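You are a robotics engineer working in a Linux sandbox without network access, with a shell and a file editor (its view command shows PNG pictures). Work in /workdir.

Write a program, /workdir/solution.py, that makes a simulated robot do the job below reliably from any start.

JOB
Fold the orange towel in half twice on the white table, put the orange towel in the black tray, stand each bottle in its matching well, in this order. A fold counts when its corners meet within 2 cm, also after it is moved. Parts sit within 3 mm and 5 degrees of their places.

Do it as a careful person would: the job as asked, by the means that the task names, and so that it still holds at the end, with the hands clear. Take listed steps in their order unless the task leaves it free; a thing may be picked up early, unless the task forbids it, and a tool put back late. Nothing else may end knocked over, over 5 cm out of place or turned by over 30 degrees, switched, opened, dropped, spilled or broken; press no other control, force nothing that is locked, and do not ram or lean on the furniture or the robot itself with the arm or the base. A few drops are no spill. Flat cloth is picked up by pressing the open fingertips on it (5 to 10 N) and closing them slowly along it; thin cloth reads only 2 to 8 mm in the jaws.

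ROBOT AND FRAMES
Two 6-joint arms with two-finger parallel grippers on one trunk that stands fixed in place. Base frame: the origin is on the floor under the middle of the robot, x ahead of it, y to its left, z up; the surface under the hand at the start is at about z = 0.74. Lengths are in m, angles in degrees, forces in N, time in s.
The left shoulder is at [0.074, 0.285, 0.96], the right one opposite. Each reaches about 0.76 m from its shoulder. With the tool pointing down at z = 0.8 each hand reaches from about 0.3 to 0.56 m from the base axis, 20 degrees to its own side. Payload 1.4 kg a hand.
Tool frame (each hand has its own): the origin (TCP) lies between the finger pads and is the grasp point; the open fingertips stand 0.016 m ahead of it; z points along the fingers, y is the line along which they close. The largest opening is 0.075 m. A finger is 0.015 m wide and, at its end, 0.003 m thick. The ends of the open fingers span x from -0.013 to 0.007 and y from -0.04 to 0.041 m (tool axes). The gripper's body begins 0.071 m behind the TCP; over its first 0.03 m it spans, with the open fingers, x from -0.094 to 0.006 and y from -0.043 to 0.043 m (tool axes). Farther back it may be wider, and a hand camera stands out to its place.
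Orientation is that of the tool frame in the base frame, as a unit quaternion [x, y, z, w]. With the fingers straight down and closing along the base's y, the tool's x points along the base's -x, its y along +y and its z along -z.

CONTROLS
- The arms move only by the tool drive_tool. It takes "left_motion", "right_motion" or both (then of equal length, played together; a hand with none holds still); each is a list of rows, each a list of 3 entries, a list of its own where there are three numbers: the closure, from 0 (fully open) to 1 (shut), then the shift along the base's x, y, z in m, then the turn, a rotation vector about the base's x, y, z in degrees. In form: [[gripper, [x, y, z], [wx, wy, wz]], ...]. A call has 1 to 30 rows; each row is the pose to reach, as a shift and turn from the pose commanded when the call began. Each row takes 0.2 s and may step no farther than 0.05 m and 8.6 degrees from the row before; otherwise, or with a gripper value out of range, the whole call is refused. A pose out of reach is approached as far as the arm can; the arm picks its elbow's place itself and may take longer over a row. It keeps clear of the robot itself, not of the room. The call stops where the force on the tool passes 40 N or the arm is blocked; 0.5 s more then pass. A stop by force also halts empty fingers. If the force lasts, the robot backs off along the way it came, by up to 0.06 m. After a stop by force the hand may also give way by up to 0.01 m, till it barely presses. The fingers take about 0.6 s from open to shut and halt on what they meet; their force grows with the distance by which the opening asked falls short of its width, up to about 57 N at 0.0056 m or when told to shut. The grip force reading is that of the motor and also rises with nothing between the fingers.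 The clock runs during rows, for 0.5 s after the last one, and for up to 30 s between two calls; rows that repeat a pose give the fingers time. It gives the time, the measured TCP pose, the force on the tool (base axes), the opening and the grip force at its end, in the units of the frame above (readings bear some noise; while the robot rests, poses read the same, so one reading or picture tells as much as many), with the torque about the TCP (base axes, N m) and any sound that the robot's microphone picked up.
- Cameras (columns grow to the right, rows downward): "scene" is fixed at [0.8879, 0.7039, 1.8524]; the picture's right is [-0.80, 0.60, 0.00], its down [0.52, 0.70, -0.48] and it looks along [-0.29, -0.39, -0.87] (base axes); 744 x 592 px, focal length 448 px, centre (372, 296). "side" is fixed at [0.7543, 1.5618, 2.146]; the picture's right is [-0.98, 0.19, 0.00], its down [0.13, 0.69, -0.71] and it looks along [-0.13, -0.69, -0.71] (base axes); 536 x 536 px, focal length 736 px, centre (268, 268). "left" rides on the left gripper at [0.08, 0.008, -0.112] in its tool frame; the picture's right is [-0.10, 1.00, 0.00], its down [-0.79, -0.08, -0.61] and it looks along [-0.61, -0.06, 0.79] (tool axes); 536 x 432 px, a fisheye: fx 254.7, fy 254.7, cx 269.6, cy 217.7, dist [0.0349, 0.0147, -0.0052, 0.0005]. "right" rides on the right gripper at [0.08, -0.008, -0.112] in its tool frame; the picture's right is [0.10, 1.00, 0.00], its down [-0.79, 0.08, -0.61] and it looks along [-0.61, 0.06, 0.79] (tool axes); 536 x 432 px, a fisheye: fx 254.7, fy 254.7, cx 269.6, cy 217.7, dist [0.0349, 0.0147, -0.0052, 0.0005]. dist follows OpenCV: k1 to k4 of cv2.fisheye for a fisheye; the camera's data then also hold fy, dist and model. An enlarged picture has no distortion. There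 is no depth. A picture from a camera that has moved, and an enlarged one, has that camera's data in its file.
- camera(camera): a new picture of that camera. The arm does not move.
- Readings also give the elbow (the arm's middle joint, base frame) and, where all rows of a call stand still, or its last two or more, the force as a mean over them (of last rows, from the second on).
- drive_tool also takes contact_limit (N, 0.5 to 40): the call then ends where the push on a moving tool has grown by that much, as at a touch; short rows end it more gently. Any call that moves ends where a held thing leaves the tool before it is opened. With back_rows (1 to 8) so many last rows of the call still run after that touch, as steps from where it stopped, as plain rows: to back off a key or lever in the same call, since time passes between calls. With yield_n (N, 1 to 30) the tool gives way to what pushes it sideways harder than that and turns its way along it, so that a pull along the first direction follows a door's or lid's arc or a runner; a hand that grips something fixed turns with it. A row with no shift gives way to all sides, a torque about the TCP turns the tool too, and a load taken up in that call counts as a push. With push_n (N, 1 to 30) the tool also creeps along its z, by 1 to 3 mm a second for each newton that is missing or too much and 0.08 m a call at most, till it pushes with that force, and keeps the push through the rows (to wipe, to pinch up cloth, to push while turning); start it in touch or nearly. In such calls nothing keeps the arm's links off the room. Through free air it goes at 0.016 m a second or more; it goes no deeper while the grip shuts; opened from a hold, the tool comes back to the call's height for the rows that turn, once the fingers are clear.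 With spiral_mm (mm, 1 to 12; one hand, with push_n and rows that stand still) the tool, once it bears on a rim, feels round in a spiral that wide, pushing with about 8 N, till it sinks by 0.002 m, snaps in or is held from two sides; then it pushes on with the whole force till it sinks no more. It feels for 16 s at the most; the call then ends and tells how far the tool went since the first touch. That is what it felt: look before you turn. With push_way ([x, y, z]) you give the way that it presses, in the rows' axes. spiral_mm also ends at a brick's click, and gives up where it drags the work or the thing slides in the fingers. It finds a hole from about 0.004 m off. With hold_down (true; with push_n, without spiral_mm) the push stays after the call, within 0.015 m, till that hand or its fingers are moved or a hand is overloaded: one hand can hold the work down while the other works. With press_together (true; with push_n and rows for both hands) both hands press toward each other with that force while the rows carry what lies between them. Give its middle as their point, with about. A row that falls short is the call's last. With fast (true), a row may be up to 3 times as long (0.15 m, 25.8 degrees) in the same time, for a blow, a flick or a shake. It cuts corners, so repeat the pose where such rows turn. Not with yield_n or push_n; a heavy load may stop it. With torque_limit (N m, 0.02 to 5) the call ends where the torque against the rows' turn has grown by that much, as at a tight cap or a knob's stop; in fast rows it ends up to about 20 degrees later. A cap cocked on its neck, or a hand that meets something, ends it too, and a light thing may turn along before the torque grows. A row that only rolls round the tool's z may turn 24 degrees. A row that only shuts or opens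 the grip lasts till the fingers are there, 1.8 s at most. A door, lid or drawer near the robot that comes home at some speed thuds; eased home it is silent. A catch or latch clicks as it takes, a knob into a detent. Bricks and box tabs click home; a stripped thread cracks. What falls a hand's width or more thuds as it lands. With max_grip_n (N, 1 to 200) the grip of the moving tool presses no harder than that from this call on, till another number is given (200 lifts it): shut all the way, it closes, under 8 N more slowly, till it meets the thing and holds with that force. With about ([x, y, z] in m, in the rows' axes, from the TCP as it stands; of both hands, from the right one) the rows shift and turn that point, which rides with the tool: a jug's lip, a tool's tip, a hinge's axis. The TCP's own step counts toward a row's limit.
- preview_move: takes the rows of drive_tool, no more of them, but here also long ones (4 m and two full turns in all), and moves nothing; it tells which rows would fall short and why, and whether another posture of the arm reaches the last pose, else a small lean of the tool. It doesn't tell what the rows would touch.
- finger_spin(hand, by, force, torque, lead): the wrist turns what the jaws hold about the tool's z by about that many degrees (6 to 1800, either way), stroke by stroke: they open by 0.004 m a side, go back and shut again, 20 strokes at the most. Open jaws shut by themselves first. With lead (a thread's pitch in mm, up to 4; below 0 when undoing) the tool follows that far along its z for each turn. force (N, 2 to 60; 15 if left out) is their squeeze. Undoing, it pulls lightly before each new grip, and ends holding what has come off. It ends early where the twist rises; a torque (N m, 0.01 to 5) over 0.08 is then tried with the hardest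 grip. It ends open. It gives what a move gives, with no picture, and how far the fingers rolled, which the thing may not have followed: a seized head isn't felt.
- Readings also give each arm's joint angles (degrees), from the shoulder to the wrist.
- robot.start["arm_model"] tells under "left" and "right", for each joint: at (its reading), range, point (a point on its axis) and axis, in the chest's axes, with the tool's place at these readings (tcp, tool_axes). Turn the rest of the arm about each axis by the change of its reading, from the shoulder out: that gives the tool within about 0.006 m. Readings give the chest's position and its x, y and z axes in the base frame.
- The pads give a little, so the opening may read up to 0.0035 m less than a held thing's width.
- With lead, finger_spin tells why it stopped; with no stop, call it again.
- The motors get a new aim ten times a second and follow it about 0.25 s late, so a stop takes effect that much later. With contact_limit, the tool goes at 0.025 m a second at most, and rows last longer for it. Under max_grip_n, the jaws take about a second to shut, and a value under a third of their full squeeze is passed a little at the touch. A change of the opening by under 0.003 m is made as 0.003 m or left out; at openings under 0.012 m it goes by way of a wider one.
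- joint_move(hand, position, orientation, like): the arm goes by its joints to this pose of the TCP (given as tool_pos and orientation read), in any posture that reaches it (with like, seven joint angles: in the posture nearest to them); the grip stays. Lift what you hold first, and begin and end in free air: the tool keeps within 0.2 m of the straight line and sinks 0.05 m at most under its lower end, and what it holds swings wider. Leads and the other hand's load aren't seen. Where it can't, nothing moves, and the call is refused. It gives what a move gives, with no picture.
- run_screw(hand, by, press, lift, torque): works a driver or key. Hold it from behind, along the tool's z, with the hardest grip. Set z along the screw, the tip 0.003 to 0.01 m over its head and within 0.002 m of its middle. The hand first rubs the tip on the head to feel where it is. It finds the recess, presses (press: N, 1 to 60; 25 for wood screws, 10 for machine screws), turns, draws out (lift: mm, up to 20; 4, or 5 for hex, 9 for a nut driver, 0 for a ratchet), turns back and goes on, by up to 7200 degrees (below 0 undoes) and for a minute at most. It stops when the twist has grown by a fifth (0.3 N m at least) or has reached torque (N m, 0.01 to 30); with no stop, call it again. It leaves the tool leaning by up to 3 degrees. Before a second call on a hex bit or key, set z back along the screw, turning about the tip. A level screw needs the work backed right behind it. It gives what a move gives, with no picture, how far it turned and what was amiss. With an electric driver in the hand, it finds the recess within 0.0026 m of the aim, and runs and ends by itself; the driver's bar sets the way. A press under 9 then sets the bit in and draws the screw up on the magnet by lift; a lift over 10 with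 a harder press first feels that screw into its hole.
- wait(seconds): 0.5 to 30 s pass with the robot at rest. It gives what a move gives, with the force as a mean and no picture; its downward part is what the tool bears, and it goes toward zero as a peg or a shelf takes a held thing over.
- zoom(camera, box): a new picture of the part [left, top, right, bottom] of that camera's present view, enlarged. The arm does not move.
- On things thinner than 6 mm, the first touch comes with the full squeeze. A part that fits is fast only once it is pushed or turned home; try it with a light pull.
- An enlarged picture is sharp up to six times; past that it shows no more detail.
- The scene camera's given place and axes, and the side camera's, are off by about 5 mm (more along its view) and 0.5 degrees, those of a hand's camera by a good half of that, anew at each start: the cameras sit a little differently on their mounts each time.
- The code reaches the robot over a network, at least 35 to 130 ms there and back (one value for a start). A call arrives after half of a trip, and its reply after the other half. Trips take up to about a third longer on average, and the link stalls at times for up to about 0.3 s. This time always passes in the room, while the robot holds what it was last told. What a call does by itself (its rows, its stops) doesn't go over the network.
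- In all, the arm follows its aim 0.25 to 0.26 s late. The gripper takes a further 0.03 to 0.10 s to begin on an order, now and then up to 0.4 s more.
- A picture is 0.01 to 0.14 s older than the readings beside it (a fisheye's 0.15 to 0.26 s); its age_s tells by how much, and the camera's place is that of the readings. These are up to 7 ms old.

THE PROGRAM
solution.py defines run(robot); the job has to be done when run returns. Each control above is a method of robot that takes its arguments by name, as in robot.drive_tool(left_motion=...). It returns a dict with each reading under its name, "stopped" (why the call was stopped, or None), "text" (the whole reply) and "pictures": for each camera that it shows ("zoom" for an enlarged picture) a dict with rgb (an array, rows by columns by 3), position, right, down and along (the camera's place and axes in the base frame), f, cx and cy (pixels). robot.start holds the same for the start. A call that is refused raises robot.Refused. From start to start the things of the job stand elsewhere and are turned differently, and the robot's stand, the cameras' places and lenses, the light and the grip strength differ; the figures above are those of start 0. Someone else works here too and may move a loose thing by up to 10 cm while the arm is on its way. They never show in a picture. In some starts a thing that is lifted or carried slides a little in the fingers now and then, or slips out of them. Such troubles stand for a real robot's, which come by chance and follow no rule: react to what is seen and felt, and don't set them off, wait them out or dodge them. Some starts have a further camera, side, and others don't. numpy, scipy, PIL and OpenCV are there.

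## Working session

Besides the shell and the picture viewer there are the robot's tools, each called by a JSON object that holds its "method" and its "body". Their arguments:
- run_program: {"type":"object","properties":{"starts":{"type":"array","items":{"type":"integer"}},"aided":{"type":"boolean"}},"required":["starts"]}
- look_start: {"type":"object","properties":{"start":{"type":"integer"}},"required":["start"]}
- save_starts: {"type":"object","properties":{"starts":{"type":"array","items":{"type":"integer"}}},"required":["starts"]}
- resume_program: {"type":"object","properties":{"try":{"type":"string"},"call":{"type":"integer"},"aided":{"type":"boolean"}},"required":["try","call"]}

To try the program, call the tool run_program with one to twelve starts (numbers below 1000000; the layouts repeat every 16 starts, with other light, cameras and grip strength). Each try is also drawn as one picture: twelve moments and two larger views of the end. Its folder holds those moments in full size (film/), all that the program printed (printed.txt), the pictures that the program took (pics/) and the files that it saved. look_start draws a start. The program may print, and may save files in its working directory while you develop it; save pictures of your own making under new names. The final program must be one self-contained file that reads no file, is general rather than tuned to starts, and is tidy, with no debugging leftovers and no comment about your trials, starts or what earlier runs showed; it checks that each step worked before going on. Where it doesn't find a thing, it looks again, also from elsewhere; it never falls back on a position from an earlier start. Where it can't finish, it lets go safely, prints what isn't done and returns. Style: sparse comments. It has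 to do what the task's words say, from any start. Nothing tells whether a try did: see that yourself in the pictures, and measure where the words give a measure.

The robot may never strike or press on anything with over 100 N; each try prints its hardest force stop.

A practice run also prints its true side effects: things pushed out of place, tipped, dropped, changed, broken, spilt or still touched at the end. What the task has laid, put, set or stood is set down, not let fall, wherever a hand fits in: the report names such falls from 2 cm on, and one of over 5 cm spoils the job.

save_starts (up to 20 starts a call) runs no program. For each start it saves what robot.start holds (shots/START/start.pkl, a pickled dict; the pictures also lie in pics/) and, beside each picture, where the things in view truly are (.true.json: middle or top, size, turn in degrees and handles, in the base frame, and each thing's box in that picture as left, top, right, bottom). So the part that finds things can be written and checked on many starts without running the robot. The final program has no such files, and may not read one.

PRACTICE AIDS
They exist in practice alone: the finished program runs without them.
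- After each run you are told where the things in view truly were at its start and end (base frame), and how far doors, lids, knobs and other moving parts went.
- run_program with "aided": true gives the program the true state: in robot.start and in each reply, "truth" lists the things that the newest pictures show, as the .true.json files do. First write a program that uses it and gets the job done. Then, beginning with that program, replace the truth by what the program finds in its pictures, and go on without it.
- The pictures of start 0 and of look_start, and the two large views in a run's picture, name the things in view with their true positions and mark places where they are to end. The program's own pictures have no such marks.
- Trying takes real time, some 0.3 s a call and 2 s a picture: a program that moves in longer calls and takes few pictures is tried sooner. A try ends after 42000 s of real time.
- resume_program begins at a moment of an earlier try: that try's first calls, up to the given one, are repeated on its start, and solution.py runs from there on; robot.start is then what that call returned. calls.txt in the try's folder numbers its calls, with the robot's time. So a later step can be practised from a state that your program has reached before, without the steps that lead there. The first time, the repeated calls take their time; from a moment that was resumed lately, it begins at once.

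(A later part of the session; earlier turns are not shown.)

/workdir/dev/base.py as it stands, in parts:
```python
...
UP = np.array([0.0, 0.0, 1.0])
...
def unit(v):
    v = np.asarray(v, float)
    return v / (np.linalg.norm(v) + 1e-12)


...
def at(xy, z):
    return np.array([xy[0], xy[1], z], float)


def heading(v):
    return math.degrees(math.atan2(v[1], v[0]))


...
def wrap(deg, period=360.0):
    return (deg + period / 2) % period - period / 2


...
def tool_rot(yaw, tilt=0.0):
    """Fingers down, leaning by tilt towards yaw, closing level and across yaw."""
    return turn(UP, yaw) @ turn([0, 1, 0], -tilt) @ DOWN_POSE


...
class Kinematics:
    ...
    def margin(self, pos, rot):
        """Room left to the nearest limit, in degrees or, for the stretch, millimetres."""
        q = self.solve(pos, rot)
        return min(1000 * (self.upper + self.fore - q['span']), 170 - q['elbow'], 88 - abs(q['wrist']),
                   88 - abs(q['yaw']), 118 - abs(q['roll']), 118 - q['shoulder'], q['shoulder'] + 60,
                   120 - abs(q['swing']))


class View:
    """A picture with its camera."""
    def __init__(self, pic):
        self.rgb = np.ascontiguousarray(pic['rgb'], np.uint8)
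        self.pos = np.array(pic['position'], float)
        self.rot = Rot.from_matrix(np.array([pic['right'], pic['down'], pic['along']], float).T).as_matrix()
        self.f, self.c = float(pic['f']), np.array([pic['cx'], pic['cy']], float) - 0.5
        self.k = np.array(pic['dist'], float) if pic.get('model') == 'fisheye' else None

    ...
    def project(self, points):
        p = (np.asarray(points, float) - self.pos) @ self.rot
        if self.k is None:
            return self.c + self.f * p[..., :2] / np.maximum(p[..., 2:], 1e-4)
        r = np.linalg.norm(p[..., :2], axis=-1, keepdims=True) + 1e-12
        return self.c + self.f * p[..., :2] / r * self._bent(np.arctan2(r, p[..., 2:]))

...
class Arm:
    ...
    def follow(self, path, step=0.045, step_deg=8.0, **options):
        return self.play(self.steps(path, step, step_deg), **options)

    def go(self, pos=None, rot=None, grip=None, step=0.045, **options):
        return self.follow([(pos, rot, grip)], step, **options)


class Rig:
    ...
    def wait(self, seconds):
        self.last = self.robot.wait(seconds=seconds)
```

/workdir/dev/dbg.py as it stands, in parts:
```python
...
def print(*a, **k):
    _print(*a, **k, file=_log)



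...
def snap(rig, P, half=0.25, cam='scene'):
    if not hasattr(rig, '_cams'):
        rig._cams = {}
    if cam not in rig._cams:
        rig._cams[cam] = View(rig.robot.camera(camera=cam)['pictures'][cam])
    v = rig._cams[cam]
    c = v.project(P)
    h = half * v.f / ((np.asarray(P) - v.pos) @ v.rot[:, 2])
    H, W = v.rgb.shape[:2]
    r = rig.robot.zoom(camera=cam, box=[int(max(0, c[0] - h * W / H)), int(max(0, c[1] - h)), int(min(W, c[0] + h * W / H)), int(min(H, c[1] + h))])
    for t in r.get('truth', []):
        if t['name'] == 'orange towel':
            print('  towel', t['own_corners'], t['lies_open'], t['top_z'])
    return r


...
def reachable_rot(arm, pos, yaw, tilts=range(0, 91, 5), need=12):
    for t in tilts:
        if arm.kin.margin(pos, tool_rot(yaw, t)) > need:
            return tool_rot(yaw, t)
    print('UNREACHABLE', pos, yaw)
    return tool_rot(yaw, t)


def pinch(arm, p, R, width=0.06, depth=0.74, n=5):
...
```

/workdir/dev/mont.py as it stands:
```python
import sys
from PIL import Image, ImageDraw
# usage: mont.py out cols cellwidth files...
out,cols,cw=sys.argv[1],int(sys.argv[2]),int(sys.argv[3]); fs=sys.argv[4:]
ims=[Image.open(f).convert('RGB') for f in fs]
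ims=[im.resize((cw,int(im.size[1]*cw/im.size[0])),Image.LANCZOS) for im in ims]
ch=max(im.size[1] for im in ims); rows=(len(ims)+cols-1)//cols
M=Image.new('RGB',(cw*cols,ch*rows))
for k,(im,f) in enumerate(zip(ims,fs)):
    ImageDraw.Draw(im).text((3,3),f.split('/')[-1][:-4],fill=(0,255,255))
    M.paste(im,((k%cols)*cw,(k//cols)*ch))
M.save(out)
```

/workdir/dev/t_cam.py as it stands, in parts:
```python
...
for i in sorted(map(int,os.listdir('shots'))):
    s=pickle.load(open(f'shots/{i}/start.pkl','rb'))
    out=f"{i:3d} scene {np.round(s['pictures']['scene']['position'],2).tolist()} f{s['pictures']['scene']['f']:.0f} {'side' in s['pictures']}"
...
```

{"method": "run_program", "body": {"starts": [2,18,34,50,66,82,98,114], "aided": true}}

```text
start 2: the program ran to its end; ended at 32 s after 19 calls; force stops 0; side effects: none; picture: runs/007_start2/film.png
truly, at the start (base frame, m): orange towel middle [0.401, 0.299, 0.761], its own corners [[0.381, 0.376, 0.743], [0.305, 0.28, 0.743], [0.555, 0.202, 0.746], [0.42, 0.399, 0.753]], 31% lying open; white table top [0.5, 0.165, 0.74], turned -90.0 degrees; black tray top [0.32, -0.058, 0.744], turned -90.0 degrees; glaze bottle middle [0.23, -0.24, 0.795], turned -153.0 degrees; polish bottle middle [0.319, -0.304, 0.795], turned 35.0 degrees; sealant bottle middle [0.592, -0.2, 0.79], turned -62.0 degrees; compound bottle middle [0.459, -0.337, 0.79], turned 74.0 degrees; wax bottle middle [0.611, -0.043, 0.785], turned -3.0 degrees; black tray middle [0.32, -0.025, 0.755], turned -90.0 degrees; timing belt middle [0.38, -0.685, 0.751], turned 0.0 degrees; brown kit box lid flap middle [0.335, -0.791, 0.741], turned to 0.0 degrees (shut 90.0, open 0.0)
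truly, at the end (base frame, m): orange towel middle [0.473, 0.387, 0.755], its own corners [[0.277, 0.534, 0.743], [0.54, 0.369, 0.749], [0.611, 0.192, 0.759], [0.508, 0.368, 0.748]], 35% lying open; white table top [0.5, 0.165, 0.74], turned -90.0 degrees; black tray top [0.32, -0.058, 0.744], turned -90.0 degrees; glaze bottle middle [0.23, -0.24, 0.795], turned -153.0 degrees; polish bottle middle [0.319, -0.304, 0.795], turned 35.0 degrees; sealant bottle middle [0.592, -0.2, 0.79], turned -62.0 degrees; compound bottle middle [0.459, -0.337, 0.79], turned 74.0 degrees; wax bottle middle [0.611, -0.043, 0.785], turned -3.0 degrees; timing belt middle [0.38, -0.685, 0.751], turned 0.0 degrees; brown kit box lid flap middle [0.335, -0.791, 0.741], turned to 0.0 degrees (shut 90.0, open 0.0)
truly, parts that move: brown kit box lid flap turns from 90 (shut) to 0 (open) degrees: 0 at the start, 0 to 0 on the way, 0 at the end

start 18: the program ran to its end; ended at 32 s after 19 calls; force stops 0; side effects: none; picture: runs/007_start18/film.png
truly, at the start (base frame, m): orange towel middle [0.401, 0.299, 0.761], its own corners [[0.381, 0.376, 0.743], [0.305, 0.28, 0.743], [0.555, 0.202, 0.746], [0.42, 0.399, 0.753]], 31% lying open; white table top [0.5, 0.165, 0.74], turned -90.0 degrees; black tray top [0.32, -0.058, 0.744], turned -90.0 degrees; glaze bottle middle [0.23, -0.24, 0.795], turned -153.0 degrees; polish bottle middle [0.319, -0.304, 0.795], turned 35.0 degrees; sealant bottle middle [0.592, -0.2, 0.79], turned -62.0 degrees; compound bottle middle [0.459, -0.337, 0.79], turned 74.0 degrees; wax bottle middle [0.611, -0.043, 0.785], turned -3.0 degrees; black tray middle [0.32, -0.025, 0.755], turned -90.0 degrees
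truly, at the end (base frame, m): orange towel middle [0.47, 0.364, 0.756], its own corners [[0.289, 0.499, 0.743], [0.406, 0.376, 0.743], [0.645, 0.214, 0.743], [0.405, 0.426, 0.77]], 35% lying open; white table top [0.5, 0.165, 0.74], turned -90.0 degrees; black tray top [0.32, -0.058, 0.744], turned -90.0 degrees; glaze bottle middle [0.23, -0.24, 0.795], turned -153.0 degrees; polish bottle middle [0.319, -0.304, 0.795], turned 35.0 degrees; sealant bottle middle [0.592, -0.2, 0.79], turned -62.0 degrees; compound bottle middle [0.459, -0.337, 0.79], turned 74.0 degrees; wax bottle middle [0.611, -0.043, 0.785], turned -3.0 degrees; timing belt middle [0.38, -0.685, 0.751], turned 0.0 degrees; brown kit box lid flap middle [0.335, -0.791, 0.741], turned to 0.0 degrees (shut 90.0, open 0.0)
truly, parts that move: brown kit box lid flap turns from 90 (shut) to 0 (open) degrees: 0 at the start, 0 to 0 on the way, 0 at the end

start 34: the program ran to its end; ended at 36 s after 19 calls; force stops 0; side effects: none; picture: runs/007_start34/film.png
truly, at the start (base frame, m): orange towel middle [0.401, 0.299, 0.761], its own corners [[0.381, 0.376, 0.743], [0.305, 0.28, 0.743], [0.555, 0.202, 0.746], [0.42, 0.399, 0.753]], 31% lying open; white table top [0.5, 0.165, 0.74], turned -90.0 degrees; black tray top [0.32, -0.058, 0.744], turned -90.0 degrees; glaze bottle middle [0.23, -0.24, 0.795], turned -153.0 degrees; polish bottle middle [0.319, -0.304, 0.795], turned 35.0 degrees; sealant bottle middle [0.592, -0.2, 0.79], turned -62.0 degrees; compound bottle middle [0.459, -0.337, 0.79], turned 74.0 degrees; wax bottle middle [0.611, -0.043, 0.785], turned -3.0 degrees; black tray middle [0.32, -0.025, 0.755], turned -90.0 degrees
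truly, at the end (base frame, m): orange towel middle [0.463, 0.374, 0.752], its own corners [[0.381, 0.608, 0.743], [0.457, 0.393, 0.742], [0.619, 0.178, 0.743], [0.492, 0.406, 0.743]], 47% lying open; white table top [0.5, 0.165, 0.74], turned -90.0 degrees; black tray top [0.32, -0.058, 0.744], turned -90.0 degrees; glaze bottle middle [0.23, -0.24, 0.795], turned -153.0 degrees; polish bottle middle [0.319, -0.304, 0.795], turned 35.0 degrees; sealant bottle middle [0.592, -0.2, 0.79], turned -62.0 degrees; compound bottle middle [0.459, -0.337, 0.79], turned 74.0 degrees; wax bottle middle [0.611, -0.043, 0.785], turned -3.0 degrees; timing belt middle [0.38, -0.685, 0.751], turned 0.0 degrees; brown kit box lid flap middle [0.335, -0.791, 0.741], turned to 0.0 degrees (shut 90.0, open 0.0)
truly, parts that move: brown kit box lid flap turns from 90 (shut) to 0 (open) degrees: 0 at the start, 0 to 0 on the way, 0 at the end

start 50: the program ran to its end; ended at 32 s after 19 calls; force stops 0; side effects: none; picture: runs/007_start50/film.png
truly, at the start (base frame, m): orange towel middle [0.401, 0.299, 0.761], its own corners [[0.381, 0.376, 0.743], [0.305, 0.28, 0.743], [0.555, 0.202, 0.746], [0.42, 0.399, 0.753]], 31% lying open; white table top [0.5, 0.165, 0.74], turned -90.0 degrees; black tray top [0.32, -0.058, 0.744], turned -90.0 degrees; glaze bottle middle [0.23, -0.24, 0.795], turned -153.0 degrees; polish bottle middle [0.319, -0.304, 0.795], turned 35.0 degrees; sealant bottle middle [0.592, -0.2, 0.79], turned -62.0 degrees; compound bottle middle [0.459, -0.337, 0.79], turned 74.0 degrees; wax bottle middle [0.611, -0.043, 0.785], turned -3.0 degrees; black tray middle [0.32, -0.025, 0.755], turned -90.0 degrees; timing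 belt middle [0.38, -0.685, 0.751], turned 0.0 degrees; brown kit box lid flap middle [0.335, -0.791, 0.741], turned to 0.0 degrees (shut 90.0, open 0.0)
truly, at the end (base frame, m): orange towel middle [0.462, 0.386, 0.75], its own corners [[0.456, 0.593, 0.753], [0.487, 0.364, 0.743], [0.638, 0.21, 0.743], [0.371, 0.441, 0.764]], 44% lying open; white table top [0.5, 0.165, 0.74], turned -90.0 degrees; black tray top [0.32, -0.058, 0.744], turned -90.0 degrees; glaze bottle middle [0.23, -0.24, 0.795], turned -153.0 degrees; polish bottle middle [0.319, -0.304, 0.795], turned 35.0 degrees; sealant bottle middle [0.592, -0.2, 0.79], turned -62.0 degrees; compound bottle middle [0.459, -0.337, 0.79], turned 74.0 degrees; wax bottle middle [0.611, -0.043, 0.785], turned -3.0 degrees; timing belt middle [0.38, -0.685, 0.751], turned 0.0 degrees; brown kit box lid flap middle [0.335, -0.791, 0.741], turned to 0.0 degrees (shut 90.0, open 0.0)
truly, parts that move: brown kit box lid flap turns from 90 (shut) to 0 (open) degrees: 0 at the start, 0 to 0 on the way, 0 at the end

start 66: the program ran to its end; ended at 30 s after 19 calls; force stops 0; side effects: none; picture: runs/007_start66/film.png
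truly, at the start (base frame, m): orange towel middle [0.401, 0.299, 0.761], its own corners [[0.381, 0.376, 0.743], [0.305, 0.28, 0.743], [0.555, 0.202, 0.746], [0.42, 0.399, 0.753]], 31% lying open; white table top [0.5, 0.165, 0.74], turned -90.0 degrees; black tray top [0.32, -0.058, 0.744], turned -90.0 degrees; glaze bottle middle [0.23, -0.24, 0.795], turned -153.0 degrees; polish bottle middle [0.319, -0.304, 0.795], turned 35.0 degrees; sealant bottle middle [0.592, -0.2, 0.79], turned -62.0 degrees; compound bottle middle [0.459, -0.337, 0.79], turned 74.0 degrees; wax bottle middle [0.611, -0.043, 0.785], turned -3.0 degrees; black tray middle [0.32, -0.025, 0.755], turned -90.0 degrees; timing belt middle [0.38, -0.685, 0.751], turned 0.0 degrees; brown kit box lid flap middle [0.335, -0.791, 0.741], turned to 0.0 degrees (shut 90.0, open 0.0)
truly, at the end (base frame, m): orange towel middle [0.44, 0.399, 0.748], its own corners [[0.294, 0.49, 0.779], [0.524, 0.534, 0.763], [0.609, 0.195, 0.75], [0.493, 0.517, 0.753]], 50% lying open; white table top [0.5, 0.165, 0.74], turned -90.0 degrees; black tray top [0.32, -0.058, 0.744], turned -90.0 degrees; glaze bottle middle [0.23, -0.24, 0.795], turned -153.0 degrees; polish bottle middle [0.319, -0.304, 0.795], turned 35.0 degrees; sealant bottle middle [0.592, -0.2, 0.79], turned -62.0 degrees; compound bottle middle [0.459, -0.337, 0.79], turned 74.0 degrees; wax bottle middle [0.611, -0.043, 0.785], turned -3.0 degrees; timing belt middle [0.38, -0.685, 0.751], turned 0.0 degrees; brown kit box lid flap middle [0.335, -0.791, 0.741], turned to 0.0 degrees (shut 90.0, open 0.0)
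truly, parts that move: brown kit box lid flap turns from 90 (shut) to 0 (open) degrees: 0 at the start, 0 to 0 on the way, 0 at the end

start 82: the program ran to its end; ended at 36 s after 19 calls; force stops 0; side effects: none; picture: runs/007_start82/film.png
truly, at the start (base frame, m): orange towel middle [0.401, 0.299, 0.761], its own corners [[0.381, 0.376, 0.743], [0.305, 0.28, 0.743], [0.555, 0.202, 0.746], [0.42, 0.399, 0.753]], 31% lying open; white table top [0.5, 0.165, 0.74], turned -90.0 degrees; black tray top [0.32, -0.058, 0.744], turned -90.0 degrees; glaze bottle middle [0.23, -0.24, 0.795], turned -153.0 degrees; polish bottle middle [0.319, -0.304, 0.795], turned 35.0 degrees; sealant bottle middle [0.592, -0.2, 0.79], turned -62.0 degrees; compound bottle middle [0.459, -0.337, 0.79], turned 74.0 degrees; wax bottle middle [0.611, -0.043, 0.785], turned -3.0 degrees; black tray middle [0.32, -0.025, 0.755], turned -90.0 degrees
truly, at the end (base frame, m): orange towel middle [0.456, 0.395, 0.756], its own corners [[0.335, 0.462, 0.743], [0.335, 0.409, 0.743], [0.595, 0.192, 0.761], [0.348, 0.431, 0.762]], 32% lying open; white table top [0.5, 0.165, 0.74], turned -90.0 degrees; black tray top [0.32, -0.058, 0.744], turned -90.0 degrees; glaze bottle middle [0.23, -0.24, 0.795], turned -153.0 degrees; polish bottle middle [0.319, -0.304, 0.795], turned 35.0 degrees; sealant bottle middle [0.592, -0.2, 0.79], turned -62.0 degrees; compound bottle middle [0.459, -0.337, 0.79], turned 74.0 degrees; wax bottle middle [0.611, -0.043, 0.785], turned -3.0 degrees; timing belt middle [0.38, -0.685, 0.751], turned 0.0 degrees; brown kit box lid flap middle [0.335, -0.791, 0.741], turned to 0.0 degrees (shut 90.0, open 0.0)
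truly, parts that move: brown kit box lid flap turns from 90 (shut) to 0 (open) degrees: 0 at the start, 0 to 0 on the way, 0 at the end

start 98: the program ran to its end; ended at 32 s after 19 calls; force stops 0; side effects: none; picture: runs/007_start98/film.png
truly, at the start (base frame, m): orange towel middle [0.401, 0.299, 0.761], its own corners [[0.381, 0.376, 0.743], [0.305, 0.28, 0.743], [0.555, 0.202, 0.746], [0.42, 0.399, 0.753]], 31% lying open; white table top [0.5, 0.165, 0.74], turned -90.0 degrees; black tray top [0.32, -0.058, 0.744], turned -90.0 degrees; glaze bottle middle [0.23, -0.24, 0.795], turned -153.0 degrees; polish bottle middle [0.319, -0.304, 0.795], turned 35.0 degrees; sealant bottle middle [0.592, -0.2, 0.79], turned -62.0 degrees; compound bottle middle [0.459, -0.337, 0.79], turned 74.0 degrees; wax bottle middle [0.611, -0.043, 0.785], turned -3.0 degrees; black tray middle [0.32, -0.025, 0.755], turned -90.0 degrees
truly, at the end (base frame, m): orange towel middle [0.447, 0.351, 0.755], its own corners [[0.325, 0.551, 0.743], [0.496, 0.401, 0.743], [0.64, 0.257, 0.743], [0.502, 0.381, 0.745]], 36% lying open; white table top [0.5, 0.165, 0.74], turned -90.0 degrees; black tray top [0.32, -0.058, 0.744], turned -90.0 degrees; glaze bottle middle [0.23, -0.24, 0.795], turned -153.0 degrees; polish bottle middle [0.319, -0.304, 0.795], turned 35.0 degrees; sealant bottle middle [0.592, -0.2, 0.79], turned -62.0 degrees; compound bottle middle [0.459, -0.337, 0.79], turned 74.0 degrees; wax bottle middle [0.611, -0.043, 0.785], turned -3.0 degrees; timing belt middle [0.38, -0.685, 0.751], turned 0.0 degrees; brown kit box lid flap middle [0.335, -0.791, 0.741], turned to 0.0 degrees (shut 90.0, open 0.0)
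truly, parts that move: brown kit box lid flap turns from 90 (shut) to 0 (open) degrees: 0 at the start, 0 to 0 on the way, 0 at the end

start 114: the program ran to its end; ended at 37 s after 19 calls; force stops 0; side effects: none; picture: runs/007_start114/film.png
truly, at the start (base frame, m): orange towel middle [0.401, 0.299, 0.761], its own corners [[0.381, 0.376, 0.743], [0.305, 0.28, 0.743], [0.555, 0.202, 0.746], [0.42, 0.399, 0.753]], 31% lying open; white table top [0.5, 0.165, 0.74], turned -90.0 degrees; black tray top [0.32, -0.058, 0.744], turned -90.0 degrees; glaze bottle middle [0.23, -0.24, 0.795], turned -153.0 degrees; polish bottle middle [0.319, -0.304, 0.795], turned 35.0 degrees; sealant bottle middle [0.592, -0.2, 0.79], turned -62.0 degrees; compound bottle middle [0.459, -0.337, 0.79], turned 74.0 degrees; wax bottle middle [0.611, -0.043, 0.785], turned -3.0 degrees; black tray middle [0.32, -0.025, 0.755], turned -90.0 degrees
truly, at the end (base frame, m): orange towel middle [0.468, 0.363, 0.752], its own corners [[0.273, 0.498, 0.743], [0.406, 0.407, 0.743], [0.571, 0.149, 0.745], [0.38, 0.361, 0.751]], 36% lying open; white table top [0.5, 0.165, 0.74], turned -90.0 degrees; black tray top [0.32, -0.058, 0.744], turned -90.0 degrees; glaze bottle middle [0.23, -0.24, 0.795], turned -153.0 degrees; polish bottle middle [0.319, -0.304, 0.795], turned 35.0 degrees; sealant bottle middle [0.592, -0.2, 0.79], turned -62.0 degrees; compound bottle middle [0.459, -0.337, 0.79], turned 74.0 degrees; wax bottle middle [0.611, -0.043, 0.785], turned -3.0 degrees; timing belt middle [0.38, -0.685, 0.751], turned 0.0 degrees; brown kit box lid flap middle [0.335, -0.791, 0.741], turned to 0.0 degrees (shut 90.0, open 0.0)
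truly, parts that move: brown kit box lid flap turns from 90 (shut) to 0 (open) degrees: 0 at the start, 0 to 0 on the way, 0 at the end
```

```bash
cd /workdir; cat > dev/batch.sh <<'EOF'
#!/bin/bash
# lists the newest batch's folders in start order
N=${1:-$(ls /workdir/runs | tail -1 | cut -c1-3)}
ls -d /workdir/runs/${N}_* | sort -t t -k3 -V
EOF
chmod +x dev/batch.sh; for r in $(dev/batch.sh); do echo $r; grep -E "lifted|towel" $r/log.txt | sed 's/pos=.*w=/w=/' | cut -c1-130; done;  python3 dev/mont.py /tmp/m.png 6 330 $(for r in $(dev/batch.sh); do ls $r/pics/*.png | grep -v 000_ | grep -v scene; done)
```

```text
/workdir/runs/007_start2
lifted t=12.0 w=0.0046 gf=56.8 stop=None
  towel [[0.441, 0.384, 0.789], [0.511, 0.367, 0.954], [0.463, 0.328, 1.295], [0.577, 0.389, 0.968]] 0.11 1.295
  towel [[0.277, 0.534, 0.743], [0.54, 0.369, 0.749], [0.611, 0.192, 0.759], [0.508, 0.368, 0.748]] 0.35 0.786
/workdir/runs/007_start18
lifted t=11.8 w=0.0044 gf=57.3 stop=None
  towel [[0.439, 0.341, 0.817], [0.478, 0.314, 0.936], [0.49, 0.355, 1.262], [0.429, 0.393, 0.978]] 0.11 1.268
  towel [[0.289, 0.499, 0.743], [0.406, 0.376, 0.743], [0.645, 0.214, 0.743], [0.405, 0.426, 0.77]] 0.35 0.791
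/workdir/runs/007_start34
lifted t=15.5 w=0.0064 gf=22.2 stop=None
  towel [[0.485, 0.372, 0.8], [0.512, 0.31, 0.94], [0.471, 0.355, 1.281], [0.528, 0.401, 0.965]] 0.11 1.281
  towel [[0.381, 0.608, 0.743], [0.457, 0.393, 0.742], [0.619, 0.178, 0.743], [0.492, 0.406, 0.743]] 0.47 0.781
/workdir/runs/007_start50
lifted t=12.0 w=0.0042 gf=56.7 stop=None
  towel [[0.54, 0.348, 0.795], [0.524, 0.312, 0.947], [0.469, 0.32, 1.255], [0.416, 0.391, 0.944]] 0.09 1.256
  towel [[0.456, 0.593, 0.753], [0.487, 0.364, 0.743], [0.638, 0.21, 0.743], [0.371, 0.441, 0.764]] 0.44 0.769
/workdir/runs/007_start66
lifted t=10.7 w=0.0044 gf=56.9 stop=None
  towel [[0.437, 0.371, 0.774], [0.533, 0.41, 0.95], [0.455, 0.333, 1.28], [0.528, 0.4, 0.95]] 0.1 1.28
  towel [[0.294, 0.49, 0.779], [0.524, 0.534, 0.763], [0.609, 0.195, 0.75], [0.493, 0.517, 0.753]] 0.5 0.779
/workdir/runs/007_start82
lifted t=16.8 w=0.0044 gf=13.4 stop=None
  towel [[0.467, 0.287, 0.779], [0.435, 0.318, 0.935], [0.454, 0.353, 1.262], [0.396, 0.355, 0.951]] 0.09 1.262
  towel [[0.335, 0.462, 0.743], [0.335, 0.409, 0.743], [0.595, 0.192, 0.761], [0.348, 0.431, 0.762]] 0.32 0.782
/workdir/runs/007_start98
lifted t=11.9 w=0.0042 gf=57.2 stop=None
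  towel [[0.433, 0.361, 0.805], [0.543, 0.383, 0.918], [0.499, 0.4, 1.254], [0.406, 0.354, 1.011]] 0.11 1.266
  towel [[0.325, 0.551, 0.743], [0.496, 0.401, 0.743], [0.64, 0.257, 0.743], [0.502, 0.381, 0.745]] 0.36 0.781
/workdir/runs/007_start114
lifted t=17.4 w=0.0037 gf=57.0 stop=None
  towel [[0.427, 0.361, 0.82], [0.452, 0.327, 0.918], [0.506, 0.279, 1.244], [0.393, 0.361, 1.01]] 0.11 1.259
  towel [[0.273, 0.498, 0.743], [0.406, 0.407, 0.743], [0.571, 0.149, 0.745], [0.38, 0.361, 0.751]] 0.36 0.779
```

View /tmp/m.png

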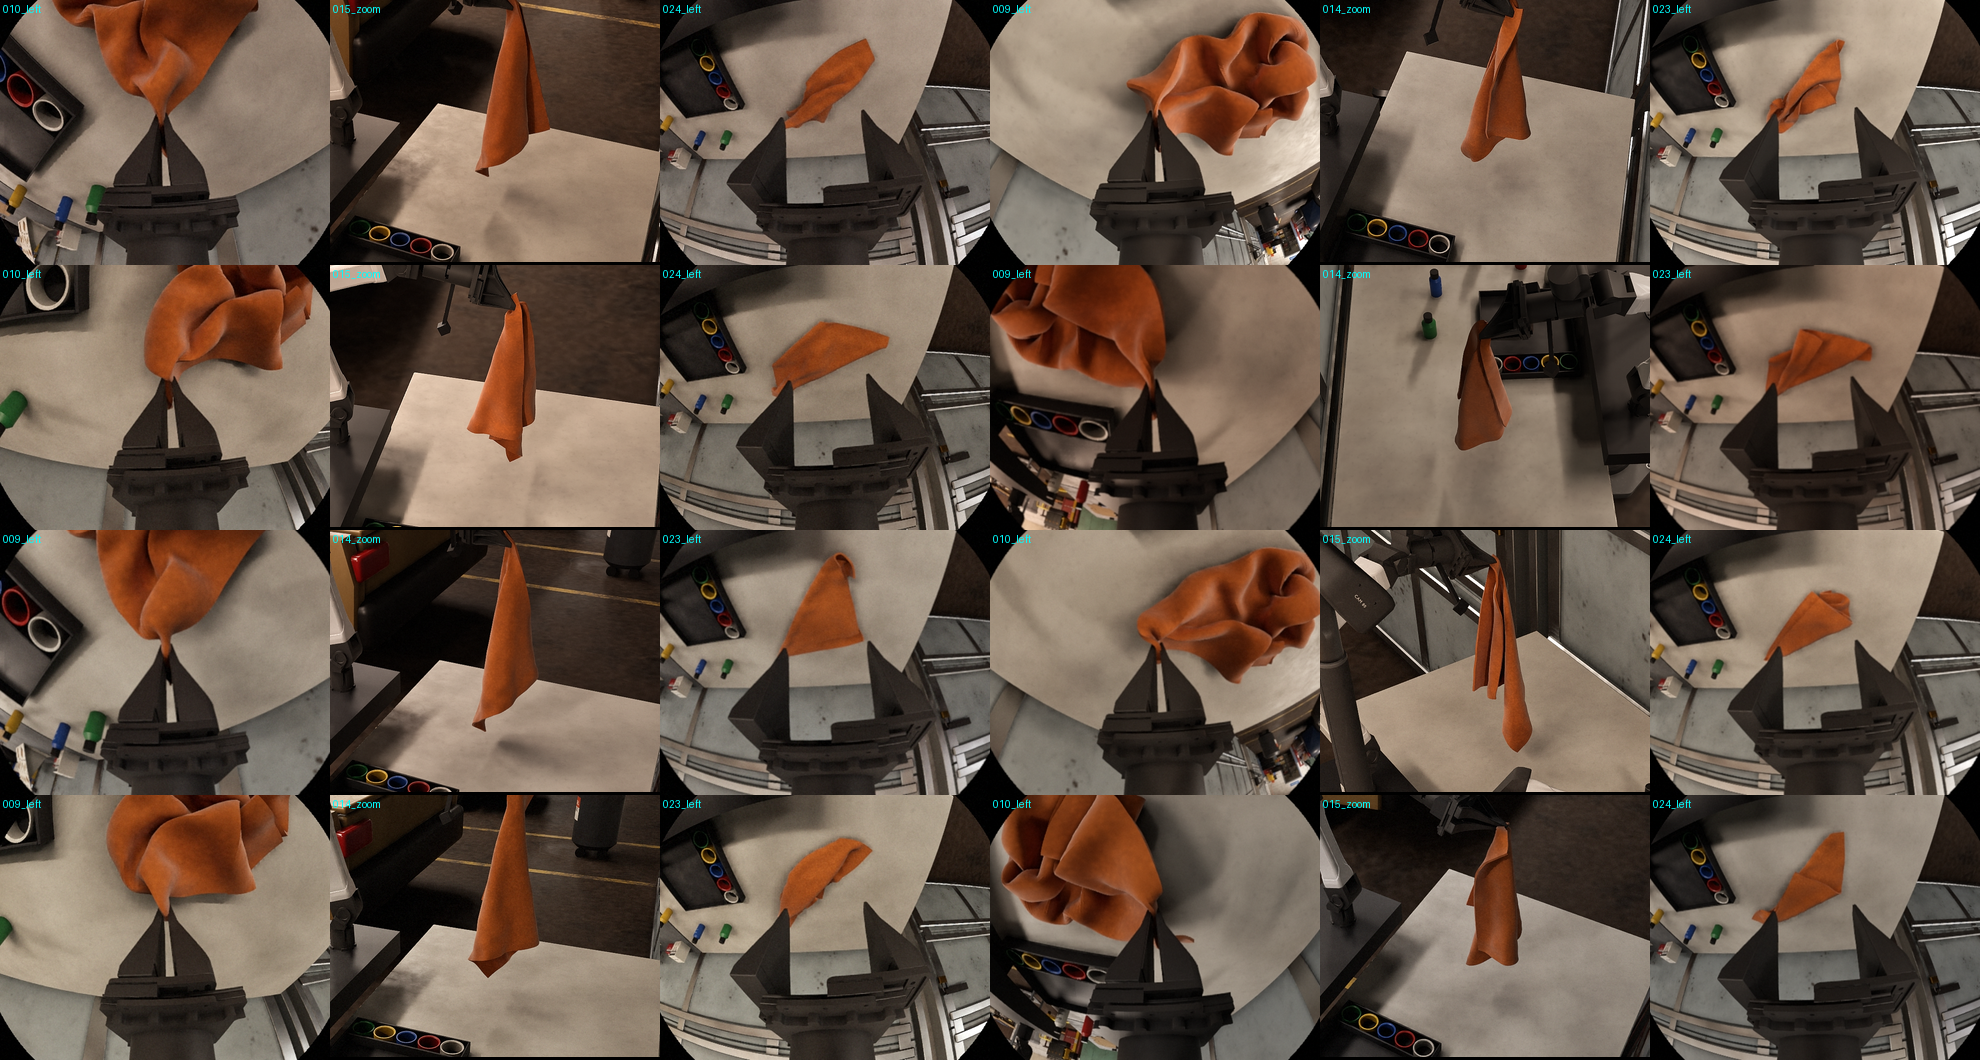

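```bash
cd /workdir; cat > dev/t_top.py <<'EOF'
import sys,pickle,json,os; sys.path.insert(0,'dev')
from base import *
tiles=[]
for i in range(16):
    s=pickle.load(open(f'shots/{i}/start.pkl','rb'))
    t=json.load(open(f'shots/{i}/pics/000_scene.true.json'))['things'][0]
    c=np.array(t['centre'])
    row=[]
    cams=sorted(['scene','side'],key=lambda k:s['pictures'][k]['position'][1])
    for cam in cams:
        v=View(s['pictures'][cam]); u=v.project(c); h=0.17*v.f/np.linalg.norm(c-v.pos)
        k=125/h; M=np.array([[k,0,125-k*u[0]],[0,k,110-k*u[1]]])
        im=cv2.warpAffine(v.rgb,M,(250,220),flags=cv2.INTER_CUBIC)
        for j,p in enumerate(t['own_corners']):
            q=M@np.r_[v.project(p),1]; cv2.circle(im,tuple(int(a) for a in q),3,(0,255,255),1); cv2.putText(im,str(j),(int(q[0])+4,int(q[1])+12),0,0.4,(0,255,255))
        cv2.putText(im,str(i),(3,14),0,0.5,(0,0,255)); row.append(im)
    tiles.append(np.hstack(row))
cv2.imwrite('/tmp/m.png',np.vstack([np.hstack(tiles[k:k+4]) for k in range(0,16,4)])[...,::-1])
EOF
python3 dev/t_top.py
```

```text
(no output)
```

View /tmp/m.png

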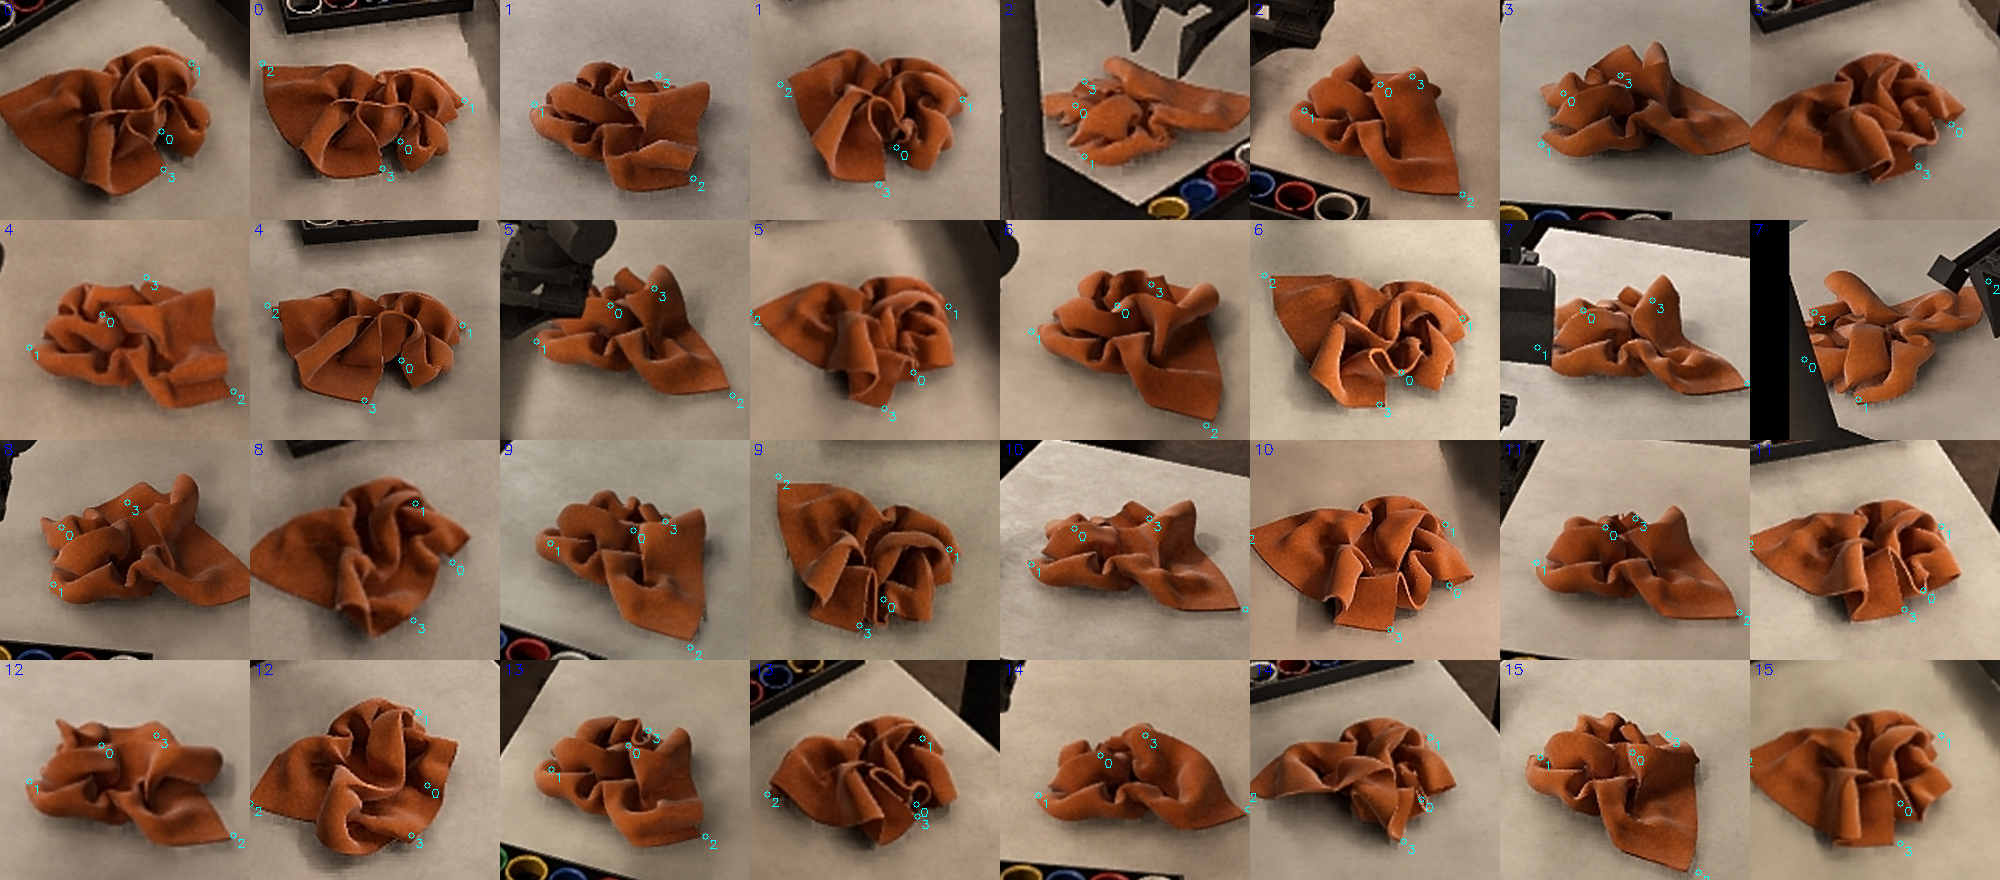

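```bash
cd /workdir; cat >> dev/dbg.py <<'EOF'


def origin(robot):
    tb = [t for t in robot.start['truth'] if t['name'] == 'white table'][0]['top']
    return np.array([tb[0] - 0.355, tb[1] - 0.035])


def best_rot(arm, pts, yaw, z=0.76):
    best = None
    for y in (yaw, yaw + 180):
        for t in range(0, 46, 3):
            m = min(arm.kin.margin(at(p, z), tool_rot(y, t)) for p in pts)
            s = min(m, 15) - 0.2 * t - 0.01 * abs(wrap(y))
            if best is None or s > best[0]:
                best = (s, y, t, m)
    return best[1], best[2]


def overview(rig, c):
    L = rig.left
    L.go([c[0] - 0.05, c[1], 1.04], tool_rot(0, 10), 0)
    rig.wait(0.5)
    r = rig.robot.camera(camera='left')
    for t in r.get('truth', []):
        if t['name'] == 'orange towel':
            print('  towel', t['own_corners'], t['lies_open'], t['top_z'])
            return t
EOF
cat > dev/e3.py <<'EOF'

def run(robot):
    rig = Rig(robot); L = rig.left
    rig.right.go([0.2, -0.45, 1.0], tool_rot(-30, 0))
    o = origin(robot)
    S = 0.36
    mid = np.array([max(o[0] + 0.03, 0.26) + S / 2, o[1] + 0.08 + S / 2])
    goal = mid + S / 2 * np.array([[-1, 1], [-1, -1], [1, -1], [1, 1]])
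    for i in [3, 1, 0, 2, 3, 1, 0]:
        T = overview(rig, mid); C = np.array(T['own_corners'])[:, :2]; c = np.array(T['centre'])[:2]
        d = unit(c - C[i])
        p = C[i] + d * 0.03
        q = goal[i] + unit(mid - goal[i]) * 0.01
        yaw, tilt = best_rot(L, [p], heading(d))
        R = tool_rot(yaw, tilt)
        yaw2 = yaw + wrap(heading(mid - q) - heading(d))
        R2 = reachable_rot(L, at(q, 0.77), yaw2, range(0, 46, 3), 5)
        L.go(at(p, 0.9), R)
        if pinch(L, p, R, 0.07):
            L.follow([(at(q, 0.81), R2, None), (at(q, 0.77), None, None)], step=0.03)
        L.go(grip=0.3)
        L.go(L.aim + UP * 0.1)
    overview(rig, mid)
EOF
cat dev/base.py dev/dbg.py dev/e3.py > solution.py
```

```text
(no output)
```

{"method": "run_program", "body": {"starts": [0,1,5,7,12], "aided": true}}

```text
start 0: the program ran to its end; ended at 144 s after 80 calls; force stops 0; side effects: none; picture: runs/008_start0/film.png
truly, at the start (base frame, m): orange towel middle [0.423, 0.229, 0.76], its own corners [[0.398, 0.278, 0.743], [0.293, 0.218, 0.743], [0.557, 0.095, 0.746], [0.434, 0.325, 0.747]], 35% lying open; white table top [0.55, 0.065, 0.74], turned -90.0 degrees; black tray top [0.37, -0.158, 0.744], turned -90.0 degrees; glaze bottle middle [0.266, -0.332, 0.795], turned 4.0 degrees; polish bottle middle [0.383, -0.345, 0.795], turned -53.0 degrees; sealant bottle middle [0.661, -0.224, 0.79], turned -32.0 degrees; compound bottle middle [0.274, -0.435, 0.79], turned 103.0 degrees; wax bottle middle [0.682, -0.352, 0.785], turned -171.0 degrees; black tray middle [0.37, -0.125, 0.755], turned -90.0 degrees
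truly, at the end (base frame, m): orange towel middle [0.349, 0.339, 0.746], its own corners [[0.204, 0.503, 0.743], [0.186, 0.182, 0.744], [0.539, 0.175, 0.748], [0.481, 0.525, 0.743]], 85% lying open; white table top [0.55, 0.065, 0.74], turned -90.0 degrees; black tray top [0.37, -0.158, 0.744], turned -90.0 degrees; glaze bottle middle [0.266, -0.332, 0.795], turned 4.0 degrees; polish bottle middle [0.383, -0.345, 0.795], turned -53.0 degrees; sealant bottle middle [0.661, -0.224, 0.79], turned -32.0 degrees; compound bottle middle [0.274, -0.435, 0.79], turned 103.0 degrees; wax bottle middle [0.682, -0.352, 0.785], turned -171.0 degrees

start 1: the program ran to its end; ended at 161 s after 81 calls; force stops 0; side effects: none; picture: runs/008_start1/film.png
truly, at the start (base frame, m): orange towel middle [0.506, 0.284, 0.761], its own corners [[0.497, 0.341, 0.743], [0.38, 0.297, 0.743], [0.609, 0.182, 0.745], [0.541, 0.387, 0.744]], 31% lying open; white table top [0.6, 0.065, 0.74], turned -90.0 degrees; black tray top [0.42, -0.158, 0.744], turned -90.0 degrees; glaze bottle middle [0.331, -0.355, 0.795], turned 174.0 degrees; polish bottle middle [0.449, -0.423, 0.795], turned 26.0 degrees; sealant bottle middle [0.375, -0.418, 0.79], turned -113.0 degrees; compound bottle middle [0.449, -0.331, 0.79], turned 153.0 degrees; wax bottle middle [0.698, -0.322, 0.785], turned 121.0 degrees; black tray middle [0.42, -0.125, 0.755], turned -90.0 degrees
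truly, at the end (base frame, m): orange towel middle [0.37, 0.341, 0.746], its own corners [[0.261, 0.491, 0.751], [0.231, 0.165, 0.742], [0.563, 0.182, 0.746], [0.488, 0.53, 0.745]], 80% lying open; white table top [0.6, 0.065, 0.74], turned -90.0 degrees; black tray top [0.42, -0.158, 0.744], turned -90.0 degrees; glaze bottle middle [0.331, -0.355, 0.795], turned 174.0 degrees; polish bottle middle [0.449, -0.423, 0.795], turned 26.0 degrees; sealant bottle middle [0.375, -0.418, 0.79], turned -113.0 degrees; compound bottle middle [0.449, -0.331, 0.79], turned 153.0 degrees; wax bottle middle [0.698, -0.322, 0.785], turned 121.0 degrees

start 5: the program ran to its end; ended at 154 s after 81 calls; force stops 1, the hardest at 45 N; side effects: none; picture: runs/008_start5/film.png
truly, at the start (base frame, m): orange towel middle [0.368, 0.237, 0.761], its own corners [[0.336, 0.307, 0.743], [0.25, 0.215, 0.743], [0.524, 0.147, 0.746], [0.393, 0.35, 0.746]], 30% lying open; white table top [0.5, 0.015, 0.74], turned -90.0 degrees; black tray top [0.32, -0.208, 0.744], turned -90.0 degrees; glaze bottle middle [0.297, -0.411, 0.795], turned -22.0 degrees; polish bottle middle [0.202, -0.494, 0.795], turned -43.0 degrees; sealant bottle middle [0.614, -0.326, 0.79], turned 104.0 degrees; compound bottle middle [0.535, -0.355, 0.79], turned 24.0 degrees; wax bottle middle [0.464, -0.414, 0.785], turned -92.0 degrees; black tray middle [0.32, -0.175, 0.755], turned -90.0 degrees; timing belt middle [0.38, -0.835, 0.751], turned 0.0 degrees
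truly, at the end (base frame, m): orange towel middle [0.398, 0.245, 0.745], its own corners [[0.22, 0.406, 0.75], [0.21, 0.102, 0.744], [0.564, 0.053, 0.743], [0.569, 0.409, 0.743]], 92% lying open; white table top [0.5, 0.015, 0.74], turned -90.0 degrees; black tray top [0.32, -0.208, 0.744], turned -90.0 degrees; glaze bottle middle [0.297, -0.411, 0.795], turned -22.0 degrees; polish bottle middle [0.202, -0.494, 0.795], turned -43.0 degrees; sealant bottle middle [0.614, -0.326, 0.79], turned 104.0 degrees; compound bottle middle [0.535, -0.355, 0.79], turned 24.0 degrees; wax bottle middle [0.464, -0.414, 0.785], turned -92.0 degrees; black tray middle [0.32, -0.175, 0.755], turned -90.0 degrees

start 7: the program ran to its end; ended at 148 s after 81 calls; force stops 1, the hardest at 48 N; side effects: none; picture: runs/008_start7/film.png
truly, at the start (base frame, m): orange towel middle [0.398, 0.407, 0.759], its own corners [[0.324, 0.462, 0.743], [0.294, 0.348, 0.743], [0.573, 0.357, 0.745], [0.408, 0.523, 0.743]], 31% lying open; white table top [0.55, 0.115, 0.74], turned -90.0 degrees; black tray top [0.37, -0.108, 0.744], turned -90.0 degrees; glaze bottle middle [0.327, -0.305, 0.795], turned 20.0 degrees; polish bottle middle [0.395, -0.37, 0.795], turned 10.0 degrees; sealant bottle middle [0.257, -0.414, 0.79], turned 83.0 degrees; compound bottle middle [0.481, -0.403, 0.79], turned 16.0 degrees; wax bottle middle [0.638, -0.307, 0.785], turned 86.0 degrees; black tray middle [0.37, -0.075, 0.755], turned -90.0 degrees
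truly, at the end (base frame, m): orange towel middle [0.403, 0.345, 0.745], its own corners [[0.252, 0.542, 0.763], [0.209, 0.207, 0.744], [0.559, 0.147, 0.745], [0.575, 0.502, 0.743]], 89% lying open; white table top [0.55, 0.115, 0.74], turned -90.0 degrees; black tray top [0.37, -0.108, 0.744], turned -90.0 degrees; glaze bottle middle [0.327, -0.305, 0.795], turned 20.0 degrees; polish bottle middle [0.395, -0.37, 0.795], turned 10.0 degrees; sealant bottle middle [0.257, -0.414, 0.79], turned 83.0 degrees; compound bottle middle [0.481, -0.403, 0.79], turned 16.0 degrees; wax bottle middle [0.638, -0.307, 0.785], turned 86.0 degrees; timing belt middle [0.43, -0.735, 0.751], turned 0.0 degrees

start 12: the program ran to its end; ended at 120 s after 77 calls; force stops 0; side effects: none; picture: runs/008_start12/film.png
truly, at the start (base frame, m): orange towel middle [0.568, 0.34, 0.758], its own corners [[0.517, 0.393, 0.743], [0.452, 0.284, 0.743], [0.734, 0.286, 0.746], [0.581, 0.444, 0.743]], 36% lying open; white table top [0.65, 0.115, 0.74], turned -90.0 degrees; black tray top [0.47, -0.108, 0.744], turned -90.0 degrees; glaze bottle middle [0.397, -0.325, 0.795], turned 175.0 degrees; polish bottle middle [0.549, -0.28, 0.795], turned -102.0 degrees; sealant bottle middle [0.729, -0.203, 0.79], turned 67.0 degrees; compound bottle middle [0.321, -0.295, 0.79], turned -160.0 degrees; wax bottle middle [0.527, -0.355, 0.785], turned 179.0 degrees; black tray middle [0.47, -0.075, 0.755], turned -90.0 degrees; timing belt middle [0.53, -0.735, 0.751], turned 0.0 degrees; brown kit box lid flap middle [0.485, -0.841, 0.741], turned to 0.0 degrees (shut 90.0, open 0.0); brown kit box left lid wing middle [0.374, -0.943, 0.741], turned to 0.0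 degrees (shut 90.0, open 0.0)
truly, at the end (base frame, m): orange towel middle [0.442, 0.323, 0.749], its own corners [[0.308, 0.395, 0.743], [0.391, 0.141, 0.743], [0.676, 0.259, 0.747], [0.524, 0.485, 0.744]], 73% lying open; white table top [0.65, 0.115, 0.74], turned -90.0 degrees; black tray top [0.47, -0.108, 0.744], turned -90.0 degrees; glaze bottle middle [0.397, -0.325, 0.795], turned 175.0 degrees; polish bottle middle [0.549, -0.28, 0.795], turned -102.0 degrees; sealant bottle middle [0.729, -0.203, 0.79], turned 67.0 degrees; compound bottle middle [0.321, -0.295, 0.79], turned -160.0 degrees; wax bottle middle [0.527, -0.355, 0.785], turned 179.0 degrees
truly, parts that move: brown kit box lid flap turns from 90 (shut) to 0 (open) degrees: 0 at the start, 0 to 0 on the way, 0 at the end; brown kit box left lid wing turns from 90 (shut) to 0 (open) degrees: 0 at the start, 0 to 0 on the way, 0 at the end
```

```bash
cd /workdir; for r in $(dev/batch.sh); do echo $r; grep -E "lifted|towel|UNR" $r/log.txt | sed -E 's/lifted.*w=([0-9.]*).*/w\1/; s/.*\]\] //' | tr '\n' '|'; echo; done;  cat > dev/crop.py <<'EOF'
import sys,glob
from PIL import Image, ImageDraw
# crop.py out l t r b scale pattern dirs... : one row per dir
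out=sys.argv[1]; box=tuple(map(int,sys.argv[2:6])); k=float(sys.argv[6]); pat=sys.argv[7]
rows=[[f for f in sorted(glob.glob(d+'/pics/'+pat)) if '/000_' not in f] for d in sys.argv[8:]]
w,h=int((box[2]-box[0])*k),int((box[3]-box[1])*k)
M=Image.new('RGB',(w*max(map(len,rows)),h*len(rows)))
for i,r in enumerate(rows):
    for j,f in enumerate(r):
        im=Image.open(f).crop(box).resize((w,h),Image.LANCZOS); ImageDraw.Draw(im).text((2,2),f.split('/')[-1][:3],fill=(0,255,255)); M.paste(im,(j*w,i*h))
M.save(out)
EOF
python3 dev/crop.py /tmp/m.png 120 10 420 280 0.8 '*left.png' $(dev/batch.sh)
```

```text
/workdir/runs/008_start0
0.35 0.813|w0.0085|0.63 0.798|w0.0|0.63 0.798|w0.012|0.37 0.81|w0.0045|0.48 0.78|w0.0043|0.71 0.777|w0.003|0.93 0.762|w0.007|0.85 0.78|
/workdir/runs/008_start1
0.31 0.806|w0.0067|0.6 0.796|w0.0041|0.84 0.764|w0.0064|0.77 0.774|w0.0046|0.79 0.776|w0.0052|0.9 0.762|w0.0055|0.87 0.762|w0.007|0.8 0.768|
/workdir/runs/008_start5
0.3 0.81|w0.0078|0.67 0.779|w0.0059|0.92 0.753|w0.0044|0.91 0.774|w0.0063|0.88 0.772|w0.0046|0.92 0.773|w0.0044|0.97 0.749|w0.0067|0.92 0.774|
/workdir/runs/008_start7
0.31 0.816|w0.0105|0.64 0.788|w0.0045|0.71 0.773|w0.0045|0.74 0.776|w0.0043|0.87 0.771|w0.0047|0.97 0.748|w0.0065|0.94 0.753|w0.0045|0.89 0.773|
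/workdir/runs/008_start12
0.36 0.804|UNREACHABLE [0.6779 0.5129 0.77  ] -134.99999999999994|w0.004|0.38 0.816|w0.0133|0.49 0.798|w0.0036|0.65 0.775|w0.0|0.73 0.773|w0.0|0.73 0.773|w0.0|0.73 0.773|w0.0|0.73 0.773|
```

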